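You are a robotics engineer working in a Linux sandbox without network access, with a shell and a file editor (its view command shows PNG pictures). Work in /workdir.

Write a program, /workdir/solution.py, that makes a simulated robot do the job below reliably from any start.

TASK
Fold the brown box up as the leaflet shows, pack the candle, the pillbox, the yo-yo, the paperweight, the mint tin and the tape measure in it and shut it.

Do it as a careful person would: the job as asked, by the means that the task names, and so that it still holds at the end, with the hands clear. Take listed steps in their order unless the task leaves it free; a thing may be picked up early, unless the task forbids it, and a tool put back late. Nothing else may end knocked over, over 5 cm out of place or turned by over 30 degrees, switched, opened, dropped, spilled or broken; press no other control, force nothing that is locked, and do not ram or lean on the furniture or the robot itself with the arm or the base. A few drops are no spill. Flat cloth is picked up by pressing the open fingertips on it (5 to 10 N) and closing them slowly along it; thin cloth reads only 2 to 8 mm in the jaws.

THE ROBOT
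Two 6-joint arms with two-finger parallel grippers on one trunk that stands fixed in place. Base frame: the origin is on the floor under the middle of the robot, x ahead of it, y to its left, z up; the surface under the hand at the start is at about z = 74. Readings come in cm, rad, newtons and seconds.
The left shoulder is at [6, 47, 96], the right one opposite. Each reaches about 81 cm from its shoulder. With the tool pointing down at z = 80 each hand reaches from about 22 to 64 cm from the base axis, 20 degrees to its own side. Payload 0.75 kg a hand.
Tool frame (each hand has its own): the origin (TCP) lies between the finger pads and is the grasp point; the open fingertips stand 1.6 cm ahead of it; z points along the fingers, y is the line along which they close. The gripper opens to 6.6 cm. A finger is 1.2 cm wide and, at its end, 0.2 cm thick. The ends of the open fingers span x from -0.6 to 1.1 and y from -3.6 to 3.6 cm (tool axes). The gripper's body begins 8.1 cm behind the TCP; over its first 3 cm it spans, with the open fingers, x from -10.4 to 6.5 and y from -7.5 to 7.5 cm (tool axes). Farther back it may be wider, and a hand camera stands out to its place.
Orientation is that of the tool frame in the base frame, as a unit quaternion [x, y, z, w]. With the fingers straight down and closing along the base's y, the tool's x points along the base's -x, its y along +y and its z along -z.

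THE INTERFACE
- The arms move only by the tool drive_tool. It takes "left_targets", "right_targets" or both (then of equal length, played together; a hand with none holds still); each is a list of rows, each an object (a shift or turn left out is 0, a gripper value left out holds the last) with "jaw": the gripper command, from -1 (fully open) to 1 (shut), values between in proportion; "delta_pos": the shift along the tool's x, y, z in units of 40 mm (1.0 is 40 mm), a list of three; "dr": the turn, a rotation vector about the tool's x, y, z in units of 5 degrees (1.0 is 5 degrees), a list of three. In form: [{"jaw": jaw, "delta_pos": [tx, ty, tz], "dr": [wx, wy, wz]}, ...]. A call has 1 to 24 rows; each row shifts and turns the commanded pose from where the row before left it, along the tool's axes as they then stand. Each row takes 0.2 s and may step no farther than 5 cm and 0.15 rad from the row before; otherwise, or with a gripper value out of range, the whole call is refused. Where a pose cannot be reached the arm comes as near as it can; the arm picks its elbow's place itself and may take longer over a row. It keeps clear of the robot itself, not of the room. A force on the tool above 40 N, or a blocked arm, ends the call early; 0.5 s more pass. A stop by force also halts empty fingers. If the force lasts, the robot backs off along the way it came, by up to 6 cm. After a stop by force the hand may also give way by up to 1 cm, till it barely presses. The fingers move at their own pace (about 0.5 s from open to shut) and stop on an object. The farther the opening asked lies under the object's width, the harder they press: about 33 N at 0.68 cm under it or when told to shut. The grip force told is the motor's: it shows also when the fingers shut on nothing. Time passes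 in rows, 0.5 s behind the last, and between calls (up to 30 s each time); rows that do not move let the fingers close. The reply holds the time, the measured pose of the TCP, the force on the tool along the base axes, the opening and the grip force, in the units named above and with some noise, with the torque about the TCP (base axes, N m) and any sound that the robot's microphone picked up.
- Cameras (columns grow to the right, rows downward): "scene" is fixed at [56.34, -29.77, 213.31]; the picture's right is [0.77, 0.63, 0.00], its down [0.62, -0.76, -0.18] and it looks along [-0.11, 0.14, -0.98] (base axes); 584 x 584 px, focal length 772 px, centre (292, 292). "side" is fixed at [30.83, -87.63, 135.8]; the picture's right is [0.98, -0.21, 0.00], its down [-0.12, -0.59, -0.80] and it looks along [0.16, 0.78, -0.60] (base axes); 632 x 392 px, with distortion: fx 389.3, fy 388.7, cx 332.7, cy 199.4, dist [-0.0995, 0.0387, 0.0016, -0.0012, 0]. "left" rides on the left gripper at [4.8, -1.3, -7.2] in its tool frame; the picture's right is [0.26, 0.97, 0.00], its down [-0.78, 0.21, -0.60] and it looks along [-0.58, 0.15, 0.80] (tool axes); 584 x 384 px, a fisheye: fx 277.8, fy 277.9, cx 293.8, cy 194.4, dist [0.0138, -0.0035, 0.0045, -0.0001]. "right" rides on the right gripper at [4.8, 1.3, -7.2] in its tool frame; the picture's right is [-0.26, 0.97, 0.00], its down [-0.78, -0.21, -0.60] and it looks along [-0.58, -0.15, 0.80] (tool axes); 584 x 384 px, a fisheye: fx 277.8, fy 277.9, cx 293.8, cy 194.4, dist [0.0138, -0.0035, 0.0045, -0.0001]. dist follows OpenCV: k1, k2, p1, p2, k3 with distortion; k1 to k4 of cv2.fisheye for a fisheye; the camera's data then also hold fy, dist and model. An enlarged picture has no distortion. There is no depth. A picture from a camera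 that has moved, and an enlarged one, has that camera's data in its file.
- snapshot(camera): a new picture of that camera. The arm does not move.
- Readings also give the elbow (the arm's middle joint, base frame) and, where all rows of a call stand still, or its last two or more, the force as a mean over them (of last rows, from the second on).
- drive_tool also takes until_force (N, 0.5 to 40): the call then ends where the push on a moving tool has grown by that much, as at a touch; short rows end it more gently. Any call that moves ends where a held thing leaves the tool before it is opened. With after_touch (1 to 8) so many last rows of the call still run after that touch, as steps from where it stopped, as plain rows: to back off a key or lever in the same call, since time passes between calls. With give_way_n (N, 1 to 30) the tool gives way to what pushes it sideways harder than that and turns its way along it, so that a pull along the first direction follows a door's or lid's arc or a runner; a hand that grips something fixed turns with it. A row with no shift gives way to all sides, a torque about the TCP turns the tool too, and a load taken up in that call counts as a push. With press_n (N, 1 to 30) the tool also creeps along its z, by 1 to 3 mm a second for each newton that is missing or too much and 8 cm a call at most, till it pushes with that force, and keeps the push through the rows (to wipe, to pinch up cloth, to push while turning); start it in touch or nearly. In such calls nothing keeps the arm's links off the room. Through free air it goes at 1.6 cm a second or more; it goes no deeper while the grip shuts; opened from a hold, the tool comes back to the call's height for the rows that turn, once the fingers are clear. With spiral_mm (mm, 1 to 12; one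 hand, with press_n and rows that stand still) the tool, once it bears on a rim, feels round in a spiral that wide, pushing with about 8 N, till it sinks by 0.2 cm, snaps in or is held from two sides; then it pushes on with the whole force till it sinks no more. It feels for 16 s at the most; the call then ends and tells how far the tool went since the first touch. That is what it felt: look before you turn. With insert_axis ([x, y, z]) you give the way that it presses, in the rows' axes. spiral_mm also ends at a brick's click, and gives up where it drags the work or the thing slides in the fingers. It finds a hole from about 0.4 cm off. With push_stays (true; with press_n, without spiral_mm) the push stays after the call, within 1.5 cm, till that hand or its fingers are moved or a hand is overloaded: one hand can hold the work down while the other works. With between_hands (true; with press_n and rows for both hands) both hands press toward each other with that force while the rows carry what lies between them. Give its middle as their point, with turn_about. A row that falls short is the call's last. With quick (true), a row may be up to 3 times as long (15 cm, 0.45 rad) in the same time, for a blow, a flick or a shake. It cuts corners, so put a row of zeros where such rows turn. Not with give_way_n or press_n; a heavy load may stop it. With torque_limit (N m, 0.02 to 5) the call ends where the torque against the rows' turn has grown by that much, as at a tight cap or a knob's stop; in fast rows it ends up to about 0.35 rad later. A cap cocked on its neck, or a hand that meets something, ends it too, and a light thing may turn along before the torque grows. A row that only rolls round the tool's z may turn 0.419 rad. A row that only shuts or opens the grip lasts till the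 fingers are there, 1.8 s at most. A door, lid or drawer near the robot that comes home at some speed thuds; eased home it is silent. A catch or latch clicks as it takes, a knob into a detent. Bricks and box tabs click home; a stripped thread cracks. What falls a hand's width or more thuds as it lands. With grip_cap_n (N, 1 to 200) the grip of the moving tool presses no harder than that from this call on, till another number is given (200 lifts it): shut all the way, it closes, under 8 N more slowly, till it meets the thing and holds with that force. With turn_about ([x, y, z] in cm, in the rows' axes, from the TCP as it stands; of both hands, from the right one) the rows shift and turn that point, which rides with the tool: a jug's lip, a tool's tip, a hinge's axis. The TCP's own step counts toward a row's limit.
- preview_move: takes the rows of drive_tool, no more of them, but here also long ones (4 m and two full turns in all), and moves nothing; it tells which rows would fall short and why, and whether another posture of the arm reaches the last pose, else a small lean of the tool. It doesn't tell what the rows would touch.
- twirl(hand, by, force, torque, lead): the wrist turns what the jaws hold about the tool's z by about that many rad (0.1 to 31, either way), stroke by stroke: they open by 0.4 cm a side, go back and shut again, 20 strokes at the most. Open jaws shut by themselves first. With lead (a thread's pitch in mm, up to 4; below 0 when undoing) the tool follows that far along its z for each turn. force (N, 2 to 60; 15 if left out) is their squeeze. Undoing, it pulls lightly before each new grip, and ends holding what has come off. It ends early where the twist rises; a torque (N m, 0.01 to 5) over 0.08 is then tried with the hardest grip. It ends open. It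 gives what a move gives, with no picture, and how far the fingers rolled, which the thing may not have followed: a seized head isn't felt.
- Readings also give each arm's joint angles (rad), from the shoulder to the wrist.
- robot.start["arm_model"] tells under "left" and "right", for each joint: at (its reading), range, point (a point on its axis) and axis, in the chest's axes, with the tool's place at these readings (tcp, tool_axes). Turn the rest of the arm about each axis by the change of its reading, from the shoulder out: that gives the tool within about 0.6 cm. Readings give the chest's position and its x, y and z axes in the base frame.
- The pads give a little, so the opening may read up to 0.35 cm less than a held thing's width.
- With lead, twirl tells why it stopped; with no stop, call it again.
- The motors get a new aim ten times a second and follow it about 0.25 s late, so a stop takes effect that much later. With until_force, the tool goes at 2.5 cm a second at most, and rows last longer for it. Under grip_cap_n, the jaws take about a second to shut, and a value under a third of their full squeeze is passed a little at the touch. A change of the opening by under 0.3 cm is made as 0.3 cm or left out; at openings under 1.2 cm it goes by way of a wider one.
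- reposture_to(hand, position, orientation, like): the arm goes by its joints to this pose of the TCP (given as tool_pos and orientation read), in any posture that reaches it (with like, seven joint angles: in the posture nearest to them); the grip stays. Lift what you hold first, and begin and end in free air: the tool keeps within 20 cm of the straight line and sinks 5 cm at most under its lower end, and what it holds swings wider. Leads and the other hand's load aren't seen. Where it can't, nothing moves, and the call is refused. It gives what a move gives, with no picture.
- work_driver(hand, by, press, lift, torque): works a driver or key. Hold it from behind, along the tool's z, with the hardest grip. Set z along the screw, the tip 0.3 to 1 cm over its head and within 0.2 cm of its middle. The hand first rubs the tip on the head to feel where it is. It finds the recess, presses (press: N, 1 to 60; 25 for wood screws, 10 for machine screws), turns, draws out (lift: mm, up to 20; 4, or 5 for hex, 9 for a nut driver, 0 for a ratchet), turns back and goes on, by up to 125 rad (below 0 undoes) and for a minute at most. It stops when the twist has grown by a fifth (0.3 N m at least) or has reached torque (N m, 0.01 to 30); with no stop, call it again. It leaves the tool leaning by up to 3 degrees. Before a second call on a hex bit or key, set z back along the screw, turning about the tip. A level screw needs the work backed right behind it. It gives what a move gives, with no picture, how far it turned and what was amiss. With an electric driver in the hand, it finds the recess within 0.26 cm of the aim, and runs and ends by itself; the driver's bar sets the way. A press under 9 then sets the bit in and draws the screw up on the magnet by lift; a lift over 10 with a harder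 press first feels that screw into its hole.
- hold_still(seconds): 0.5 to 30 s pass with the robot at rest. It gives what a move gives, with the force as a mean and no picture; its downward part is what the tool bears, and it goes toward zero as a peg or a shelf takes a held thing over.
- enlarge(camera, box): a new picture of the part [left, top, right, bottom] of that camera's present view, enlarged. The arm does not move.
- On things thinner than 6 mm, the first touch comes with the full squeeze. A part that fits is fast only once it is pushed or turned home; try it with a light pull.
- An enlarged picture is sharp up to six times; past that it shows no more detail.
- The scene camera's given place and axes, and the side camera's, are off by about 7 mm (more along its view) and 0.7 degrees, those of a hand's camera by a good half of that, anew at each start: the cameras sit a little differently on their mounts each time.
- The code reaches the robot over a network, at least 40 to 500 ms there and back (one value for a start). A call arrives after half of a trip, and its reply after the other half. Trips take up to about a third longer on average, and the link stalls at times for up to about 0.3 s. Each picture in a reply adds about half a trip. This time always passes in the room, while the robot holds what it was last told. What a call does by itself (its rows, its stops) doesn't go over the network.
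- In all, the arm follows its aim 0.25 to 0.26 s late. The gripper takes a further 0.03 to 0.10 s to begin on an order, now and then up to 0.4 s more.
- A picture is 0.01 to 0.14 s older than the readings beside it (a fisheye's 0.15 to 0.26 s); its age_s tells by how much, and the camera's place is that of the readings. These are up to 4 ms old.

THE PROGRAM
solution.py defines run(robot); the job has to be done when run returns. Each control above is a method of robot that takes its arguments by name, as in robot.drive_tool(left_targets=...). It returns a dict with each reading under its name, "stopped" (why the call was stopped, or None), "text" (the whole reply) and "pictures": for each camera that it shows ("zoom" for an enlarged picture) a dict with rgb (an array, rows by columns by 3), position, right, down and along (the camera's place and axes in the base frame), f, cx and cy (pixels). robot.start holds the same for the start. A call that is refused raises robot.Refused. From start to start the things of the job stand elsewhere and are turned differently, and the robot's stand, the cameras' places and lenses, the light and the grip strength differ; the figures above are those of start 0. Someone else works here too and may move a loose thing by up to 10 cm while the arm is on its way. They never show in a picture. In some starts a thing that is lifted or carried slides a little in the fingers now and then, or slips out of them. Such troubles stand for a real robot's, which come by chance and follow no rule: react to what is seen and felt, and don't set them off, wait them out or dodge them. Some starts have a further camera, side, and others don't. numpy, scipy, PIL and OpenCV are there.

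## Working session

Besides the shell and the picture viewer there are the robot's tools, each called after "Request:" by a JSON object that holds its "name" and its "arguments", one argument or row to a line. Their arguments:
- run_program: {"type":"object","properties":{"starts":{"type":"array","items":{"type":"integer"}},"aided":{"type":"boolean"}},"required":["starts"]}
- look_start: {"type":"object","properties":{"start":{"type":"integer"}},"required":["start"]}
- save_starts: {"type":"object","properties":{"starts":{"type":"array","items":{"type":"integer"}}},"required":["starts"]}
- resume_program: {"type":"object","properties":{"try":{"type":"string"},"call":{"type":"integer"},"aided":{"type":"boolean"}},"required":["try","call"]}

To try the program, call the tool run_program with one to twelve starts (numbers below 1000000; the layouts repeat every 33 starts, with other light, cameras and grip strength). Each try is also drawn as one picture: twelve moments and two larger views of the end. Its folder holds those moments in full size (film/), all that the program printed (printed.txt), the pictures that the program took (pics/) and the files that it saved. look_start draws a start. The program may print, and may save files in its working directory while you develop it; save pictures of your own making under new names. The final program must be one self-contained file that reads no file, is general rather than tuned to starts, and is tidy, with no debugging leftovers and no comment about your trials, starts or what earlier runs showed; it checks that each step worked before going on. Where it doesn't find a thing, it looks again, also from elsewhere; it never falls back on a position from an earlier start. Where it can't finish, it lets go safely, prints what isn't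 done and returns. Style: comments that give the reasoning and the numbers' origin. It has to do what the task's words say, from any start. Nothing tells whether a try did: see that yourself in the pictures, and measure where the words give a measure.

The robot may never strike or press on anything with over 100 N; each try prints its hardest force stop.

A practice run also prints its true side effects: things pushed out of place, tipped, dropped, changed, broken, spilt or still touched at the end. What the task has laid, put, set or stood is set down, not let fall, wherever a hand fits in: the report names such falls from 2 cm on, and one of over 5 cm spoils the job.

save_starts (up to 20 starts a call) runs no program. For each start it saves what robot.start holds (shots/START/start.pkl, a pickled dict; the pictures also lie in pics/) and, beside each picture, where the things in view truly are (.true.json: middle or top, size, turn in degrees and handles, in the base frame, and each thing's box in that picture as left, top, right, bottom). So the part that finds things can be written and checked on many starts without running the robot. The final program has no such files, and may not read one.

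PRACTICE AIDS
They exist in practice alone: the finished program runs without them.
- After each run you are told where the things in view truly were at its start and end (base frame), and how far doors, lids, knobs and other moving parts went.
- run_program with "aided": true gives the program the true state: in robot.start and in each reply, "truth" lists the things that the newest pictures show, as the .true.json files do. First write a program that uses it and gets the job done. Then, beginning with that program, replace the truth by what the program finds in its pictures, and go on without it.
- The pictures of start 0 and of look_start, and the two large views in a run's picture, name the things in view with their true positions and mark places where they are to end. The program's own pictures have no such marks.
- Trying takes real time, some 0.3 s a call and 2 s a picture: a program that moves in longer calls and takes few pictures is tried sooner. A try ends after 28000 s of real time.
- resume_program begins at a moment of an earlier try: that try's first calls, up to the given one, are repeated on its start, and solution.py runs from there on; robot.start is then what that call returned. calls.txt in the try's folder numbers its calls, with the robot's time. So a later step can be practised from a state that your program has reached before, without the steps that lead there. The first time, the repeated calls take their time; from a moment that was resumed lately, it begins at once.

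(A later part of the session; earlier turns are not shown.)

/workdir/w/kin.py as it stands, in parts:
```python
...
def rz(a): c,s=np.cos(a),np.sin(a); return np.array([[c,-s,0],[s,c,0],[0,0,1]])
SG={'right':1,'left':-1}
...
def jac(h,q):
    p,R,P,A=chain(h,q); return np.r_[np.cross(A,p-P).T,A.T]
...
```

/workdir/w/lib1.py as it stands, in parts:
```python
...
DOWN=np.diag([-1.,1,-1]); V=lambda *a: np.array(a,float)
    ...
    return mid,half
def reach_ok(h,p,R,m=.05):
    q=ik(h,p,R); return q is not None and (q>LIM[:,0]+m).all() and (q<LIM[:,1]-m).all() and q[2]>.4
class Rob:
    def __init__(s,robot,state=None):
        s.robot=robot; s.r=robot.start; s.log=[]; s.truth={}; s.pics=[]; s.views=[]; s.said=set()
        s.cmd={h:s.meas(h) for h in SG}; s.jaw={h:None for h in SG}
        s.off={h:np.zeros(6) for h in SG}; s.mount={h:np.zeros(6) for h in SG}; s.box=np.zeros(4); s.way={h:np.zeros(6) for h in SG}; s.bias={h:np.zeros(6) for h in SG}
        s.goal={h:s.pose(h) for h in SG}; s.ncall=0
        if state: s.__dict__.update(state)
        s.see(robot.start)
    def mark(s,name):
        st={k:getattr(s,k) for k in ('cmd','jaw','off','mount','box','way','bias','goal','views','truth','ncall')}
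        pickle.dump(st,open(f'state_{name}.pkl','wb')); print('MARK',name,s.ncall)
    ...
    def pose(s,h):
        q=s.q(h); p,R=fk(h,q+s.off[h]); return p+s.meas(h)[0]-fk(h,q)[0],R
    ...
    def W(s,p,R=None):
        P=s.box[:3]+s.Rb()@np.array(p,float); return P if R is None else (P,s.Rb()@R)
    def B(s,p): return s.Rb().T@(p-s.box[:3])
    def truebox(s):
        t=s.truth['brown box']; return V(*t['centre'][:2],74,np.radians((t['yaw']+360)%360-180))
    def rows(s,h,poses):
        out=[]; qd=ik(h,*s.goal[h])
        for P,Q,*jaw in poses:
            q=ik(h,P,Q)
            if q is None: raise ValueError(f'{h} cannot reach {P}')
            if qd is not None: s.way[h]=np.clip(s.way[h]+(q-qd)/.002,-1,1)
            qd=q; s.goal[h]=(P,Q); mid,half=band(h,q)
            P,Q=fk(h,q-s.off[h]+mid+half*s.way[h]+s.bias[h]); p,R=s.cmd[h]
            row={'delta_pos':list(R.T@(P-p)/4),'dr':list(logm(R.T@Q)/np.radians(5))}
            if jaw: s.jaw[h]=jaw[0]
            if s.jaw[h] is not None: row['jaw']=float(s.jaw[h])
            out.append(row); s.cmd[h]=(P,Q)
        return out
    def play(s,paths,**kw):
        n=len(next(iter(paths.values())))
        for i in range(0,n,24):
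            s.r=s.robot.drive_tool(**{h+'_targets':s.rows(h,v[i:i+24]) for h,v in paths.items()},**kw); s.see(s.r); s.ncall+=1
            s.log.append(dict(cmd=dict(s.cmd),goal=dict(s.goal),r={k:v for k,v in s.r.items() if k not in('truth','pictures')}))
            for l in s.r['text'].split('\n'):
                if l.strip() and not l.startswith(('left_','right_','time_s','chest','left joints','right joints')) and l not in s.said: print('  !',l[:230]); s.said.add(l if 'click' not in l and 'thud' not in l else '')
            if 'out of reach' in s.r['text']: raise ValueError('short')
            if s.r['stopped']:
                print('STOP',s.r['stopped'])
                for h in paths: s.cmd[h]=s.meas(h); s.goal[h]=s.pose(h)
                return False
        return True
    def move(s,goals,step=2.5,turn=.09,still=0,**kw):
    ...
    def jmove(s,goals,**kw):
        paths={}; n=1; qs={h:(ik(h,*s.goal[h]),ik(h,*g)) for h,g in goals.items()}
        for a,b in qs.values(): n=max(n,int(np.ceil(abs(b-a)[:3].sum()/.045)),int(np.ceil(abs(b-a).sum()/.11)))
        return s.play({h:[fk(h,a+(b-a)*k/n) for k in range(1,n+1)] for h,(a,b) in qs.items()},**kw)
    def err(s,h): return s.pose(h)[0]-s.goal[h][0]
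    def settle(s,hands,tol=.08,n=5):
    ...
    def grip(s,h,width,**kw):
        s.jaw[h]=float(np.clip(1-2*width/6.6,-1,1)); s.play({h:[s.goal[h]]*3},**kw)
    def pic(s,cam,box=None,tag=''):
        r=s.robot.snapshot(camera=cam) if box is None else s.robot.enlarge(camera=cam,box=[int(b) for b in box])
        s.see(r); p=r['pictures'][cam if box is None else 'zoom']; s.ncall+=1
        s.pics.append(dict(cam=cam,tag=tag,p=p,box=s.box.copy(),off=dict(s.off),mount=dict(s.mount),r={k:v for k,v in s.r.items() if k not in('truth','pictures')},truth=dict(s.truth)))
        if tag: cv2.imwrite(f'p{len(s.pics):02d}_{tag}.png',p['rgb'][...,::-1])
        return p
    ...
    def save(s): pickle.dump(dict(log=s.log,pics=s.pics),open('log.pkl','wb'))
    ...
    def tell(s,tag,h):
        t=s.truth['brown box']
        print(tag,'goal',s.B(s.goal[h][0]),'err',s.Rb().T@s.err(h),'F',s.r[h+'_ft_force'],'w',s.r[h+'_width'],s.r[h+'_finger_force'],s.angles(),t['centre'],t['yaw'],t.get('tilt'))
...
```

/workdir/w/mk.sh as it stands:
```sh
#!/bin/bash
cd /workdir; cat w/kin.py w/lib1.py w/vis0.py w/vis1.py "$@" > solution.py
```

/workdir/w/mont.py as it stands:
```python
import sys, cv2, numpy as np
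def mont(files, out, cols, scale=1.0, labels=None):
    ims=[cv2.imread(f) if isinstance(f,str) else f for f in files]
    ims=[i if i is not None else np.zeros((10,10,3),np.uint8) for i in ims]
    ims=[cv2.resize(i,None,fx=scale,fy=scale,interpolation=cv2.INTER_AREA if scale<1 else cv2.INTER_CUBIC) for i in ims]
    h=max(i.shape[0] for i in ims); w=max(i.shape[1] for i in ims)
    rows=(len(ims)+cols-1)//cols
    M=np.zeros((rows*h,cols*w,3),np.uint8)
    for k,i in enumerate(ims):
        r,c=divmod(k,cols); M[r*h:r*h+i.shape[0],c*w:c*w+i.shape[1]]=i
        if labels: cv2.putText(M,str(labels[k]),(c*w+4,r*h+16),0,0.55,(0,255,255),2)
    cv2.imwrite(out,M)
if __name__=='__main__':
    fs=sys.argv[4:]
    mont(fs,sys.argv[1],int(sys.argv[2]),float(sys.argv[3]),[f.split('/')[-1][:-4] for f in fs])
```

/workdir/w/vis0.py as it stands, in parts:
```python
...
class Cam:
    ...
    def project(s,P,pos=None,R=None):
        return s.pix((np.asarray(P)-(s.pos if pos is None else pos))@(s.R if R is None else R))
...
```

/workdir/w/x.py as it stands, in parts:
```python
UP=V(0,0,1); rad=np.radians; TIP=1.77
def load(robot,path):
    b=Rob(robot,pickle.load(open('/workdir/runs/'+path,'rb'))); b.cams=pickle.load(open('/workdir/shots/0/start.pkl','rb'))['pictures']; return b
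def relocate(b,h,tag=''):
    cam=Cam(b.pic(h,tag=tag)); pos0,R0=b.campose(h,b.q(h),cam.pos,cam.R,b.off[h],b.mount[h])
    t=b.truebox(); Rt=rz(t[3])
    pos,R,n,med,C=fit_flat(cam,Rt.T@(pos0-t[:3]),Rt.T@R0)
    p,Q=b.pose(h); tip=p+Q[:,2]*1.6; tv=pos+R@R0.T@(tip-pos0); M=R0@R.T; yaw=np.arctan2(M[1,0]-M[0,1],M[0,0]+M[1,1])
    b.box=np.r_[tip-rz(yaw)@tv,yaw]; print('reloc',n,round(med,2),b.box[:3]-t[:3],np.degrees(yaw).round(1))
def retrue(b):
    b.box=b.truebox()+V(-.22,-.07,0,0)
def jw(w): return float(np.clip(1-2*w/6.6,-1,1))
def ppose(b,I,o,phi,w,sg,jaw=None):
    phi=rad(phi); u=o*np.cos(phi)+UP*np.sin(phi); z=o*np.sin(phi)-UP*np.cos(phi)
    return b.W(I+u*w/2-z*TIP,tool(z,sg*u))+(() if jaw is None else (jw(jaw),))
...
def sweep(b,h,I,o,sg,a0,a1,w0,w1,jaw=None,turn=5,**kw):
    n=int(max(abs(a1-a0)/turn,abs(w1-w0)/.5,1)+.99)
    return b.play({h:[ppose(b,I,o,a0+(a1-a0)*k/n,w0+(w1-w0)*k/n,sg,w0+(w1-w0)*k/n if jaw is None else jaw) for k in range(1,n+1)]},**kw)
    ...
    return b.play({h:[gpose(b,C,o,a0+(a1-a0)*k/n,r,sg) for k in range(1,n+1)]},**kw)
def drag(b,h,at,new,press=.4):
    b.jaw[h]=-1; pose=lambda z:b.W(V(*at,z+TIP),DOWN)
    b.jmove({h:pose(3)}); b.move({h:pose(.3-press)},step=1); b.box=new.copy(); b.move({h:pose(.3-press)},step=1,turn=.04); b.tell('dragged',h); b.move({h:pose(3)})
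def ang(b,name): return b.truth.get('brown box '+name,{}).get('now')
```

Request:
{"name": "resume_program", "arguments": {
  "try": "007_start0",
  "call": 94,
  "aided": true
}}

```text
start 0: the program ran to its end; ended at 267 s after 52 calls; force stops 0; side effects: none; picture: runs/018_start0/film.png
truly, at the start (base frame, cm): brown box middle [41.4, -15.2, 74.1], turned -172.0 degrees; candle middle [34.2, 22.2, 76.2], turned -90.0 degrees; brown box inside top [41.5, -15.3, 74.3], turned -172.0 degrees; pillbox middle [34.2, 13.2, 75.8], turned -90.0 degrees; yo-yo middle [43.2, 22.1, 76.2], turned -90.0 degrees; paperweight middle [43.2, 13.1, 75.9], turned -90.0 degrees; mint tin middle [52.2, 22.1, 75.7], turned -90.0 degrees; tape measure middle [51.9, 13.1, 75.7], turned -90.0 degrees; blue kit board middle [43.2, 17.6, 74.4], turned -90.0 degrees; brown box right front ear middle [27.7, -5.7, 74.1], turned to -0.0 degrees (shut 90.0, open 0.0); brown box wall top middle [39.7, -1.8, 74.1], turned to -0.0 degrees (shut 90.0, open 0.0); brown box front wall middle [40.0, -4.3, 74.1], turned to -0.0 degrees (shut 90.0, open 0.0); brown box inner wall middle [39.3, 0.8, 74.1], turned to 0.0 degrees (shut 90.0, open 0.0); brown box right side middle [29.1, -16.8, 74.1], turned to 0.0 degrees (shut 90.0, open 0.0); brown box left front ear middle [52.3, -2.4, 74.1], turned to -0.0 degrees (shut 90.0, open 0.0); brown box right back ear middle [30.6, -27.6, 74.1], turned to 0.0 degrees (shut 90.0, open 0.0)
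truly, at the end (base frame, cm): brown box middle [42.6, -13.3, 74.2], turned -172.0 degrees; candle middle [34.2, 22.2, 76.2], turned -90.0 degrees; brown box inside top [42.6, -13.4, 74.3], turned -172.0 degrees; pillbox middle [34.2, 13.2, 75.8], turned -90.0 degrees; yo-yo middle [43.2, 22.1, 76.2], turned -90.0 degrees; paperweight middle [43.2, 13.1, 75.9], turned -90.0 degrees; mint tin middle [52.2, 22.1, 75.7], turned -90.0 degrees; tape measure middle [51.9, 13.1, 75.7], turned -90.0 degrees; brown box lid flap middle [46.7, -44.3, 74.2], turned to 0.0 degrees (shut 90.0, open 0.0); brown box lid middle [45.4, -34.4, 74.1], turned to 0.0 degrees (shut 90.0, open 0.0); blue kit board middle [43.2, 17.6, 74.4], turned -90.0 degrees; brown box right lid wing middle [34.1, -36.2, 74.2], turned to 0.1 degrees (shut 90.0, open 0.0); brown box left lid wing middle [56.8, -33.2, 74.2], turned to 0.0 degrees (shut 90.0, open 0.0); t-shirt basket middle [63.3, -69.7, 77.5], turned -86.0 degrees; yellow t-shirt middle [63.3, -70.4, 77.8], its own corners (two of the hem, then the upper outer ends) [[53.9, -74.3, 74.7], [63.1, -73.9, 74.5], [70.7, -77.1, 74.8], [59.2, -61.1, 74.5]], the middle of its top edge [72.5, -65.7, 75.5], 23% lying open; brown box inner wall middle [40.4, 2.7, 74.1], turned to -0.0 degrees (shut 90.0, open 0.0)
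truly, parts that move: brown box right front ear turns from 90 (shut) to 0 (open) degrees: -0 at the start, -0 to -0 on the way, 0 at the end; brown box wall top turns from 90 (shut) to 0 (open) degrees: -0 at the start, -0 to -0 on the way, 0 at the end; brown box front wall turns from 90 (shut) to 0 (open) degrees: -0 at the start, -0 to -0 on the way, 0 at the end; brown box inner wall turns from 90 (shut) to 0 (open) degrees: 0 at the start, 0 to 0 on the way, -0 at the end; brown box right side turns from 90 (shut) to 0 (open) degrees: 0 at the start, 0 to 0 on the way, 0 at the end; brown box left front ear turns from 90 (shut) to 0 (open) degrees: -0 at the start, -0 to -0 on the way, 0 at the end; brown box right back ear turns from 90 (shut) to 0 (open) degrees: 0 at the start, 0 to 0 on the way, 0 at the end; brown box right lid wing turns from 90 (shut) to 0 (open) degrees: 0 at the start, 0 to 0.1 on the way, 0.1 at the end
, -0.16, 0.01]
-0.4 [ 7.78 -0.01  0.95] [ 2.79 12.48 -9.47 -9.21 -0.51 -3.97] [-5.8, -4.5, 3.7] [-0.18, 0.18, 0.01]
0 [ 7.68 -0.04  0.48] [  2.62  10.12  -7.27 -10.09  -6.63  -3.89] [-9.4, -7.8, 3.4] [-0.14, 0.29, 0.0]
0.4 [7.81 0.05 0.35] [ 2.15 14.24 -5.95 -8.99 -6.07 -3.53] [-11.3, -8.6, 6.4] [-0.08, 0.14, -0.04]
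0.8 [7.88 0.07 0.37] [  2.55  21.16  -5.23  -9.42 -12.65  -2.91] [-11.9, -8.9, 10.5] [-0.21, 0.32, -0.08]
1.2 [8.03 0.17 0.34] [  1.88  24.88  -0.65  -8.02 -18.26  -4.22] [-11.4, -9.5, 14.3] [-0.25, 0.32, -0.07]
1.6 [8.43 0.37 0.36] [ 1.91 31.2  -0.19 -7.13 -8.87 -4.87] [-1.8, -1.4, 16.5] [-0.3, 0.39, -0.14]
2 [8.51 0.41 0.32] [  2.86  36.29   0.03  -9.88 -15.42  -2.6 ] [-12.0, -9.6, 20.8] [-0.23, 0.29, -0.15]
Jz [ 0.   -0.55 -0.28 -0.01 -0.01 -0.  ]
-1 [ -2.26 -17.78   1.3 ] [ -2.36  12.96  -5.97 -20.63   4.37   7.84] [1.5, 0.1, 4.2] [-0.12, 0.22, 0.07]
-0.4 [ -2.26 -17.8    0.72] [ -2.22  13.53  -6.39 -20.02   4.13   7.22] [1.5, 0.5, 4.5] [-0.14, 0.23, 0.04]
0 [ -2.35 -17.84   0.31] [ -2.29  14.05  -8.73 -18.01   4.07   3.79] [-2.5, -1.7, 7.7] [-0.04, 0.14, -0.04]
0.4 [ -2.27 -17.8    0.27] [ -2.32  22.71  -6.95 -19.52  -4.83   4.96] [-6.6, -2.6, 17.8] [-0.21, 0.32, -0.07]
0.8 [ -2.22 -17.8    0.25] [ -2.62  32.95  -8.49 -17.89 -11.64   2.04] [-10.1, -4.2, 27.5] [-0.34, 0.42, -0.1]
Jz [ 0.   -0.39 -0.19 -0.   -0.01 -0.  ]
-1 [-4.77  0.19  1.72] [  2.61  14.5  -11.64  -8.16   4.98   0.49] [-4.9, -4.1, 4.7] [-0.11, 0.21, 0.03]
-0.4 [-4.89  0.13  1.07] [  2.99  14.66 -16.45 -10.08   5.03   0.04] [-10.8, -9.2, 5.3] [-0.11, 0.24, 0.05]
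0 [-4.91  0.13  0.67] [  2.77  15.29 -17.85 -10.68   5.88  -0.19] [-9.5, -7.3, 4.1] [-0.14, 0.22, 0.03]
0.4 [-4.89  0.13  0.47] [  3.18  20.66 -20.88 -11.45   5.41  -0.37] [-10.7, -8.7, 6.8] [-0.04, 0.04, 0.01]
0.8 [-4.82  0.19  0.44] [  2.56  23.31 -13.21 -11.64  -6.72  -2.83] [-11.1, -9.1, 13.0] [-0.1, -0.04, 0.01]
1.2 [-4.8   0.2   0.42] [  3.35  32.43 -17.8  -14.    -9.88  -2.91] [-8.9, -9.9, 18.8] [-0.21, 0.11, 0.0]
1.6 [-4.78  0.21  0.42] [  4.75  34.22 -10.49 -17.37 -25.38  -8.82] [-14.1, -13.5, 25.1] [-0.02, 0.17, -0.12]
2 [-4.76  0.23  0.4 ] [  4.58  42.36 -12.82 -17.9  -30.89 -10.77] [-15.2, -13.6, 29.0] [-0.1, 0.26, -0.05]
Jz [ 0.   -0.44 -0.15  0.05  0.11 -0.  ]
card 3.6 [(3, 4.96, 1.3, 22.7), (5, 3.85, 2.1, 22.1), (7, 2.55, 2.9, 20.5)]
table 4.8 [(3, 6.44, 4.4, 28.5), (5, 6.44, 4.3, 28.3), (7, 6.44, 4.0, 29.4), (9, 6.36, 7.5, 28.1), (12, 6.36, 9.8, 29.4), (16, 5.81, 12.3, 27.5), (22, 4.48, 13.3, 27.2)]
```

```bash
cd /workdir; head -14 runs/018_start0/printed.txt
```

```text
-1 [7.88 0.03 1.57] [  2.95  14.14 -11.7   -8.41   6.41  -2.37] [-7.0, -6.2, 3.5] [0.18, -0.16, 0.01]
-0.4 [ 7.78 -0.01  0.95] [ 2.79 12.48 -9.47 -9.21 -0.51 -3.97] [-5.8, -4.5, 3.7] [-0.18, 0.18, 0.01]
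0 [ 7.68 -0.04  0.48] [  2.62  10.12  -7.27 -10.09  -6.63  -3.89] [-9.4, -7.8, 3.4] [-0.14, 0.29, 0.0]
0.4 [7.81 0.05 0.35] [ 2.15 14.24 -5.95 -8.99 -6.07 -3.53] [-11.3, -8.6, 6.4] [-0.08, 0.14, -0.04]
0.8 [7.88 0.07 0.37] [  2.55  21.16  -5.23  -9.42 -12.65  -2.91] [-11.9, -8.9, 10.5] [-0.21, 0.32, -0.08]
1.2 [8.03 0.17 0.34] [  1.88  24.88  -0.65  -8.02 -18.26  -4.22] [-11.4, -9.5, 14.3] [-0.25, 0.32, -0.07]
1.6 [8.43 0.37 0.36] [ 1.91 31.2  -0.19 -7.13 -8.87 -4.87] [-1.8, -1.4, 16.5] [-0.3, 0.39, -0.14]
2 [8.51 0.41 0.32] [  2.86  36.29   0.03  -9.88 -15.42  -2.6 ] [-12.0, -9.6, 20.8] [-0.23, 0.29, -0.15]
Jz [ 0.   -0.55 -0.28 -0.01 -0.01 -0.  ]
-1 [ -2.26 -17.78   1.3 ] [ -2.36  12.96  -5.97 -20.63   4.37   7.84] [1.5, 0.1, 4.2] [-0.12, 0.22, 0.07]
-0.4 [ -2.26 -17.8    0.72] [ -2.22  13.53  -6.39 -20.02   4.13   7.22] [1.5, 0.5, 4.5] [-0.14, 0.23, 0.04]
0 [ -2.35 -17.84   0.31] [ -2.29  14.05  -8.73 -18.01   4.07   3.79] [-2.5, -1.7, 7.7] [-0.04, 0.14, -0.04]
0.4 [ -2.27 -17.8    0.27] [ -2.32  22.71  -6.95 -19.52  -4.83   4.96] [-6.6, -2.6, 17.8] [-0.21, 0.32, -0.07]
0.8 [ -2.22 -17.8    0.25] [ -2.62  32.95  -8.49 -17.89 -11.64   2.04] [-10.1, -4.2, 27.5] [-0.34, 0.42, -0.1]
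```

```bash
cd /workdir
python3 - <<'E'
s=open('w/lib1.py').read()
s=s.replace("mid+half*s.way[h]+s.bias[h]);","mid+half*s.way[h]+s.bias[h]+SOFT*(jac(h,q)[:3].T@s.push[h])/100);")
s=s.replace("s.said=set()\n","s.said=set(); s.push={h:np.zeros(3) for h in SG}\n",1)
s=s.replace("def reach_ok","SOFT=V(6,2.5,2.5,10,14,40)/1000\ndef reach_ok")
s=s.replace("s.goal[h]=s.pose(h)\n                return False","s.goal[h]=s.pose(h); s.push[h]=np.zeros(3)\n                return False")
s=s.replace("    def err(s,h)","""    def press(s,h,N,n=2):
        F0=s.push[h]; ok=True
        s.push[h]=V(0,0,-N); return s.play({h:[s.goal[h]]*n})
    def err(s,h)""")
open('w/lib1.py','w').write(s)
s=open('w/x.py').read()
a=s.index('def drag'); e=s.index('def ang(')
s=s[:a]+'''def drag(b,h,at,new,N=12):
    b.jaw[h]=-1; pose=lambda z:b.W(V(*at,z+TIP),DOWN)
    b.jmove({h:pose(3)}); b.move({h:pose(.3)},step=1); b.press(h,N); b.box=new.copy(); b.move({h:pose(.3)},step=1,turn=.04); b.tell('dragged',h); b.press(h,0); b.move({h:pose(3)})
def tips(b,h,sg):
    p,R=b.pose(h); w=b.r[h+'_width']; return [b.B(p+R@V(0,k*sg*w/2,TIP)) for k in(-1,1)]
def tt(b,h,sg,o,C,tag):
    i,e=tips(b,h,sg); t=b.B(b.truebox()[:3])-b.tb
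    return f"{tag} in({(i-C)@o:.2f},{i[2]:.2f}) out({(e-C)@o:.2f},{e[2]:.2f}) box{t@o:.1f} F{b.r[h+'_ft_force'][2]:.0f} f{b.r[h+'_finger_force']}"
def opose(b,E,o,phi,w,sg,jaw=None):
    return ppose(b,E-(o*np.cos(rad(phi))+UP*np.sin(rad(phi)))*w,o,phi,w,sg,jaw)
'''+s[e:]
s=s.replace("b.box=np.r_[tip-rz(yaw)@tv,yaw];","b.box=np.r_[tip-rz(yaw)@tv,yaw]; b.tb=b.B(t[:3]);").replace("    b.box=b.truebox()+V(-.22,-.07,0,0)","    b.box=b.truebox()+V(-.22,-.07,0,0); b.tb=b.B(b.truebox()[:3])")
open('w/x.py','w').write(s)
E
cat > w/e6.py <<'E'
def study(b,h,name,C,o,r,sg,inset,cap,N,rate=8,amax=46):
    w1=r+inset; w=min(w1+1.2,6.6); b.jaw[h]=jw(w); E=C+o*(r+.45)-UP*.3; L=[]
    b.jmove({h:opose(b,E+UP*5,o,-6,w,sg)},grip_cap_n=200); relocate(b,h); b.pic('scene')
    b.move({h:opose(b,E+UP*.6,o,-6,w,sg)}); b.settle([h])
    b.move({h:opose(b,E-UP*.1,o,-6,w,sg)},step=.4); L.append(tt(b,h,sg,o,C,'touch'))
    a0=-np.degrees(.3/w)-.5; b.push[h]=-UP*N; b.move({h:opose(b,E,o,a0,w,sg)},still=1); L.append(tt(b,h,sg,o,C,'land'))
    b.grip(h,0,grip_cap_n=cap); L.append(tt(b,h,sg,o,C,'grip')); w1=b.r[h+'_width']
    I=E-o*(w1+w)/2+UP*.3; w=w1
    A=[a0+1,a0+2,a0+3,a0+5]+list(np.arange(2+rate,amax+.1,rate))
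    ok=b.play({h:[ppose(b,I+UP*.2*np.sin(rad(max(a,0))),o,a,w,sg,0) for a in A]}); L.append(tt(b,h,sg,o,C,f'roll {ang(b,name)}')); w=b.r[h+'_width']
    if ok and w>r-.7: sweep(b,h,I+UP*.2,o,sg,A[-1],20,w,w,0)
    b.push[h]=UP*0; b.grip(h,min(6.6,r+inset+.5)); b.move({h:(b.goal[h][0]+UP*6,b.goal[h][1])}); b.goal[h]=b.pose(h); print(name,' | '.join(L),'rest',ang(b,name))
def run(robot):
    b=load(robot,'007_start0/state_cal.pkl'); h='right'; b.pic('scene')
    drag(b,h,(0,-4),V(41,-19,74,0)); retrue(b); print(b.truebox()); b.mark('drag')
    study(b,h,'left side',V(10.15,0,.3),V(1,0,0),4.55,-1,.6,10,18)
    study(b,h,'right side',V(-10.15,0,.3),V(-1,0,0),4.55,1,.6,18,18)
    study(b,h,'left lid wing',V(9.66,-22,.3),V(1,0,0),3.79,-1,1.4,6,14)
    study(b,h,'lid flap',V(0,-29.5,.3),V(0,-1,0),3.74,-1,1.4,10,18)
    study(b,h,'right lid wing',V(-9.66,-22,.3),V(-1,0,0),3.79,1,.6,8,14)
    b.save()
E
w/mk.sh w/x.py w/e6.py
```

```text
(no output)
```

Request:
{"name": "resume_program", "arguments": {
  "try": "007_start0",
  "call": 94,
  "aided": true
}}

```text
start 0: the program crashed; ended at 242 s after 53 calls; force stops 0; side effects: none; picture: runs/019_start0/film.png
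truly, at the start (base frame, cm): brown box middle [41.4, -15.2, 74.1], turned -172.0 degrees; candle middle [34.2, 22.2, 76.2], turned -90.0 degrees; brown box inside top [41.5, -15.3, 74.3], turned -172.0 degrees; pillbox middle [34.2, 13.2, 75.8], turned -90.0 degrees; yo-yo middle [43.2, 22.1, 76.2], turned -90.0 degrees; paperweight middle [43.2, 13.1, 75.9], turned -90.0 degrees; mint tin middle [52.2, 22.1, 75.7], turned -90.0 degrees; tape measure middle [51.9, 13.1, 75.7], turned -90.0 degrees; blue kit board middle [43.2, 17.6, 74.4], turned -90.0 degrees; brown box right front ear middle [27.7, -5.7, 74.1], turned to -0.0 degrees (shut 90.0, open 0.0); brown box wall top middle [39.7, -1.8, 74.1], turned to -0.0 degrees (shut 90.0, open 0.0); brown box front wall middle [40.0, -4.3, 74.1], turned to -0.0 degrees (shut 90.0, open 0.0); brown box inner wall middle [39.3, 0.8, 74.1], turned to 0.0 degrees (shut 90.0, open 0.0); brown box right side middle [29.1, -16.8, 74.1], turned to 0.0 degrees (shut 90.0, open 0.0); brown box left front ear middle [52.3, -2.4, 74.1], turned to -0.0 degrees (shut 90.0, open 0.0); brown box right back ear middle [30.6, -27.6, 74.1], turned to 0.0 degrees (shut 90.0, open 0.0)
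truly, at the end (base frame, cm): brown box middle [40.8, -17.2, 74.2], turned -175.0 degrees; candle middle [34.2, 22.2, 76.2], turned -90.0 degrees; brown box inside top [40.9, -17.4, 74.3], turned -175.0 degrees; pillbox middle [34.2, 13.2, 75.8], turned -90.0 degrees; yo-yo middle [43.2, 22.1, 76.2], turned -90.0 degrees; paperweight middle [43.2, 13.1, 75.9], turned -90.0 degrees; mint tin middle [52.2, 22.1, 75.7], turned -90.0 degrees; tape measure middle [51.9, 13.1, 75.7], turned -90.0 degrees; brown box left lid wing middle [54.1, -37.8, 74.2], turned to 0.0 degrees (shut 90.0, open 0.0); brown box lid middle [42.7, -38.4, 74.1], turned to 0.0 degrees (shut 90.0, open 0.0); brown box left back ear middle [54.1, -27.0, 74.2], turned to 0.0 degrees (shut 90.0, open 0.0); brown box lid flap middle [43.5, -48.4, 74.2], turned to 0.0 degrees (shut 90.0, open 0.0); brown box back wall middle [41.8, -28.1, 74.2], turned to -0.0 degrees (shut 90.0, open 0.0); blue kit board middle [43.2, 17.6, 74.4], turned -90.0 degrees; brown box right lid wing middle [31.3, -39.7, 74.2], turned to 0.0 degrees (shut 90.0, open 0.0); brown box left side middle [53.2, -16.1, 74.2], turned to 0.0 degrees (shut 90.0, open 0.0)
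truly, parts that move: brown box right front ear turns from 90 (shut) to 0 (open) degrees: -0 at the start, -0 to -0 on the way, 0 at the end; brown box wall top turns from 90 (shut) to 0 (open) degrees: -0 at the start, -0 to -0 on the way, -0 at the end; brown box front wall turns from 90 (shut) to 0 (open) degrees: -0 at the start, -0 to -0 on the way, 0 at the end; brown box inner wall turns from 90 (shut) to 0 (open) degrees: 0 at the start, 0 to 0 on the way, -0 at the end; brown box right side turns from 90 (shut) to 0 (open) degrees: 0 at the start, 0 to 4.9 on the way, 4.9 at the end; brown box left front ear turns from 90 (shut) to 0 (open) degrees: -0 at the start, -0 to -0 on the way, 0 at the end; brown box right back ear turns from 90 (shut) to 0 (open) degrees: 0 at the start, 0 to 0 on the way, 0 at the end; brown box right lid wing turns from 90 (shut) to 0 (open) degrees: 0 at the start, 0 to 0 on the way, 0 at the end
dragged goal [ 0.   -4.    2.07] err [-0.47  0.46  0.03] F [8.3, 8.2, -1.4] w 6.59 0.0 {} [40.6, -17.4, 74.1] -173.0 0
[ 40.6  -17.4   74.     0.12]
MARK drag 102
reloc 124 0.07 [-0.2  -0.25  0.02] 7.8
left side touch in(-1.41,0.73) out(5.15,0.07) box0.0 F8 f0.0 | land in(-1.41,0.36) out(5.17,0.04) box0.0 F8 f0.1 | grip in(-0.97,0.33) out(4.58,0.05) box0.2 F9 f9.2 | roll 0.0 in(-0.62,0.63) out(1.31,2.29) box0.2 F2 f0.1 rest 0.0
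reloc 173 0.1 [-0.35 -0.04 -0.08] 6.8
right side touch in(-1.53,0.84) out(4.78,0.11) box0.0 F4 f0.1 | land in(-1.50,0.42) out(4.82,0.07) box0.0 F14 f0.0 | grip in(-0.69,0.35) out(4.48,0.07) box0.1 F17 f15.8 | roll 4.9 in(0.22,0.62) out(1.96,2.11) box-0.2 F4 f0.0 rest 4.9
reloc 216 0.11 [-0.25 -0.54  0.1 ] 5.4
  ! right hand out of reach, approached as far as the arm can: row 8 (row 8: the arm can't take that pose from this posture; short by 0.3 cm and 0.035 rad)
Traceback (most recent call last):
  File "solution.py", line 315, in run
    study(b,h,'left lid wing',V(9.66,-22,.3),V(1,0,0),3.79,-1,1.4,6,14)
    ~~~~~^^^^^^^^^^^^^^^^^^^^^^^^^^^^^^^^^^^^^^^^^^^^^^^^^^^^^^^^^^^^^^
  File "solution.py", line 307, in study
    ok=b.play({h:[ppose(b,I+UP*.2*np.sin(rad(max(a,0))),o,a,w,sg,0) for a in A]}); L.append(tt(b,h,sg,o,C,f'roll {ang(b,name)}')); w=b.r[h+'_width']
  File "solution.py", line 90, in play
    if 'out of reach' in s.r['text']: raise ValueError('short')
                                      ^^^^^^^^^^^^^^^^^^^^^^^^^
ValueError: short
```

```bash
cd /workdir; cat > w/e6.py <<'E'
def study(b,h,name,C,o,r,sg,inset,cap,N,pics=()):
    w1=r+inset; w=min(w1+1.2,6.6); b.jaw[h]=jw(w); E=C+o*(r+.45)-UP*.3; L=[]
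    b.jmove({h:opose(b,E+UP*5,o,-6,w,sg)},grip_cap_n=200); relocate(b,h); b.pic('scene')
    b.move({h:opose(b,E+UP*.6,o,-6,w,sg)}); b.settle([h])
    b.move({h:opose(b,E-UP*.1,o,-6,w,sg)},step=.4); L.append(tt(b,h,sg,o,C,'touch'))
    a0=-np.degrees(.3/w)-.5; b.push[h]=-UP*N; b.move({h:opose(b,E,o,a0,w,sg)},still=1)
    b.grip(h,0,grip_cap_n=cap); L.append(tt(b,h,sg,o,C,'grip')); w1=b.r[h+'_width']
    I=E-o*(w1+w)/2+UP*.3; w=w1
    for a in (-2.7,-2,-1,1,4,8,13,19,26,34,42):
        ok=b.play({h:[ppose(b,I+UP*.2*np.sin(rad(max(a,0))),o,a,w,sg,0)]*2}); L.append(tt(b,h,sg,o,C,f'{a}: {ang(b,name)}'))
        if a in pics:
            cam=Cam(b.cams[h]); P=b.r; p0=np.array(b.robot0[h+'_tool_pos']); R0=Rot.from_quat(b.robot0[h+'_orientation']).as_matrix()
            uv=cam.project(p0+R0@(V(0,sg*w/2,1.7)-b.mount[h][:3])); b.pic(h,[uv[0]-30,uv[1]-22,uv[0]+30,uv[1]+18],'z')
        if not ok or b.r[h+'_width']<r-.7: break
    else: sweep(b,h,I+UP*.2,o,sg,a,20,w,w,0)
    b.push[h]=UP*0; b.grip(h,min(6.6,r+inset+.5)); b.move({h:(b.goal[h][0]+UP*6,b.goal[h][1])}); b.goal[h]=b.pose(h); print(name,'\n '.join(L),'rest',ang(b,name))
def run(robot):
    b=load(robot,'019_start0/state_drag.pkl'); h='right'; b.pic('scene'); b.robot0=pickle.load(open('/workdir/shots/0/start.pkl','rb'))
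    study(b,h,'left side',V(10.15,0,.3),V(1,0,0),4.55,-1,.9,10,18,(-2.7,1,8))
    study(b,h,'right side',V(-10.15,0,.3),V(-1,0,0),4.55,1,.9,15,22,(-2.7,1,8))
E
w/mk.sh w/x.py w/e6.py
```

```text
(no output)
```

Request:
{"name": "resume_program", "arguments": {
  "try": "019_start0",
  "call": 102,
  "aided": true
}}

```text
start 0: the program ran to its end; ended at 237 s after 51 calls; force stops 0; side effects: none; picture: runs/020_start0/film.png
truly, at the start (base frame, cm): brown box middle [41.4, -15.2, 74.1], turned -172.0 degrees; candle middle [34.2, 22.2, 76.2], turned -90.0 degrees; brown box inside top [41.5, -15.3, 74.3], turned -172.0 degrees; pillbox middle [34.2, 13.2, 75.8], turned -90.0 degrees; yo-yo middle [43.2, 22.1, 76.2], turned -90.0 degrees; paperweight middle [43.2, 13.1, 75.9], turned -90.0 degrees; mint tin middle [52.2, 22.1, 75.7], turned -90.0 degrees; tape measure middle [51.9, 13.1, 75.7], turned -90.0 degrees; blue kit board middle [43.2, 17.6, 74.4], turned -90.0 degrees; brown box right front ear middle [27.7, -5.7, 74.1], turned to -0.0 degrees (shut 90.0, open 0.0); brown box wall top middle [39.7, -1.8, 74.1], turned to -0.0 degrees (shut 90.0, open 0.0); brown box front wall middle [40.0, -4.3, 74.1], turned to -0.0 degrees (shut 90.0, open 0.0); brown box inner wall middle [39.3, 0.8, 74.1], turned to 0.0 degrees (shut 90.0, open 0.0); brown box right side middle [29.1, -16.8, 74.1], turned to 0.0 degrees (shut 90.0, open 0.0); brown box left front ear middle [52.3, -2.4, 74.1], turned to -0.0 degrees (shut 90.0, open 0.0); brown box right back ear middle [30.6, -27.6, 74.1], turned to 0.0 degrees (shut 90.0, open 0.0)
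truly, at the end (base frame, cm): brown box middle [40.8, -17.3, 74.2], turned -173.0 degrees; candle middle [34.2, 22.2, 76.2], turned -90.0 degrees; brown box inside top [40.8, -17.4, 74.3], turned -173.0 degrees; pillbox middle [34.2, 13.2, 75.8], turned -90.0 degrees; yo-yo middle [43.2, 22.1, 76.2], turned -90.0 degrees; paperweight middle [43.2, 13.1, 75.9], turned -90.0 degrees; mint tin middle [52.2, 22.1, 75.7], turned -90.0 degrees; tape measure middle [51.9, 13.1, 75.7], turned -90.0 degrees; brown box right side middle [28.5, -18.7, 74.5], turned to 9.4 degrees (shut 90.0, open 0.0); brown box right back ear middle [29.8, -29.5, 74.5], turned to 0.0 degrees (shut 90.0, open 0.0); brown box right front ear middle [27.2, -7.6, 74.5], turned to 0.0 degrees (shut 90.0, open 0.0); brown box back wall middle [42.1, -28.1, 74.1], turned to -0.0 degrees (shut 90.0, open 0.0); brown box front wall middle [39.5, -6.4, 74.2], turned to 0.1 degrees (shut 90.0, open 0.0); blue kit board middle [43.2, 17.6, 74.4], turned -90.0 degrees; brown box wall top middle [39.2, -3.8, 74.2], turned to -0.0 degrees (shut 90.0, open 0.0); brown box inner wall middle [38.9, -1.3, 74.2], turned to -0.0 degrees (shut 90.0, open 0.0)
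truly, parts that move: brown box right front ear turns from 90 (shut) to 0 (open) degrees: -0 at the start, -0 to -0 on the way, 0 at the end; brown box wall top turns from 90 (shut) to 0 (open) degrees: -0 at the start, -0 to -0 on the way, -0 at the end; brown box front wall turns from 90 (shut) to 0 (open) degrees: -0 at the start, -0 to 0.1 on the way, 0.1 at the end; brown box inner wall turns from 90 (shut) to 0 (open) degrees: 0 at the start, 0 to 0 on the way, -0 at the end; brown box right side turns from 90 (shut) to 0 (open) degrees: 0 at the start, 0 to 26.3 on the way, 9.4 at the end; brown box left front ear turns from 90 (shut) to 0 (open) degrees: -0 at the start, -0 to -0 on the way, 0 at the end; brown box right back ear turns from 90 (shut) to 0 (open) degrees: 0 at the start, 0 to 0 on the way, 0 at the end; brown box right lid wing turns from 90 (shut) to 0 (open) degrees: 0 at the start, 0 to 0 on the way, 0 at the end
reloc 122 0.06 [-0.21 -0.19  0.05] 7.6
left side touch in(-1.61,0.74) out(4.86,0.03) box0.0 F9 f0.1
 grip in(-0.96,0.30) out(4.37,0.02) box0.0 F9 f9.1
 -2.7: 0.2 in(-0.95,0.29) out(4.37,0.02) box0.0 F9 f9.4
 -2: 1.2 in(-0.96,0.29) out(4.37,0.10) box0.0 F8 f8.9
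 -1: 2.2 in(-0.95,0.29) out(4.37,0.16) box0.0 F8 f8.4
 1: 4.8 in(-0.95,0.30) out(4.38,0.38) box0.0 F9 f8.2
 4: 8.5 in(-0.96,0.31) out(4.32,0.67) box-0.1 F9 f8.2
 8: 13.0 in(-0.96,0.30) out(4.24,1.00) box-0.1 F8 f9.9
 13: 0.0 in(-0.70,0.31) out(2.62,1.01) box0.0 F10 f1.1 rest 0.0
reloc 153 0.09 [-0.34 -0.02 -0.03] 7.5
right side touch in(-1.67,0.72) out(4.88,0.02) box0.0 F6 f0.1
 grip in(-1.16,0.31) out(4.57,0.02) box0.1 F18 f12.8
 -2.7: 0.2 in(-1.16,0.30) out(4.57,0.04) box0.1 F16 f12.3
 -2: 0.9 in(-1.15,0.30) out(4.58,0.09) box0.1 F17 f12.2
 -1: 2.1 in(-1.15,0.30) out(4.55,0.18) box0.1 F16 f15.4
 1: 4.8 in(-1.14,0.29) out(4.56,0.38) box0.1 F17 f15.1
 4: 8.7 in(-1.11,0.32) out(4.54,0.70) box0.1 F18 f14.3
 8: 13.8 in(-1.11,0.32) out(4.45,1.10) box0.1 F20 f13.0
 13: 20.1 in(-0.89,0.34) out(4.33,1.57) box0.1 F21 f12.8
 19: 26.3 in(-0.64,0.38) out(4.15,2.05) box0.1 F20 f12.8
 26: 9.4 in(0.09,0.47) out(2.52,1.64) box0.1 F7 f0.0 rest 9.4
```

```bash
cd /workdir; python3 w/mont.py w/m.png 3 .8 runs/020_start0/p*_z.png
```

```text
(no output)
```

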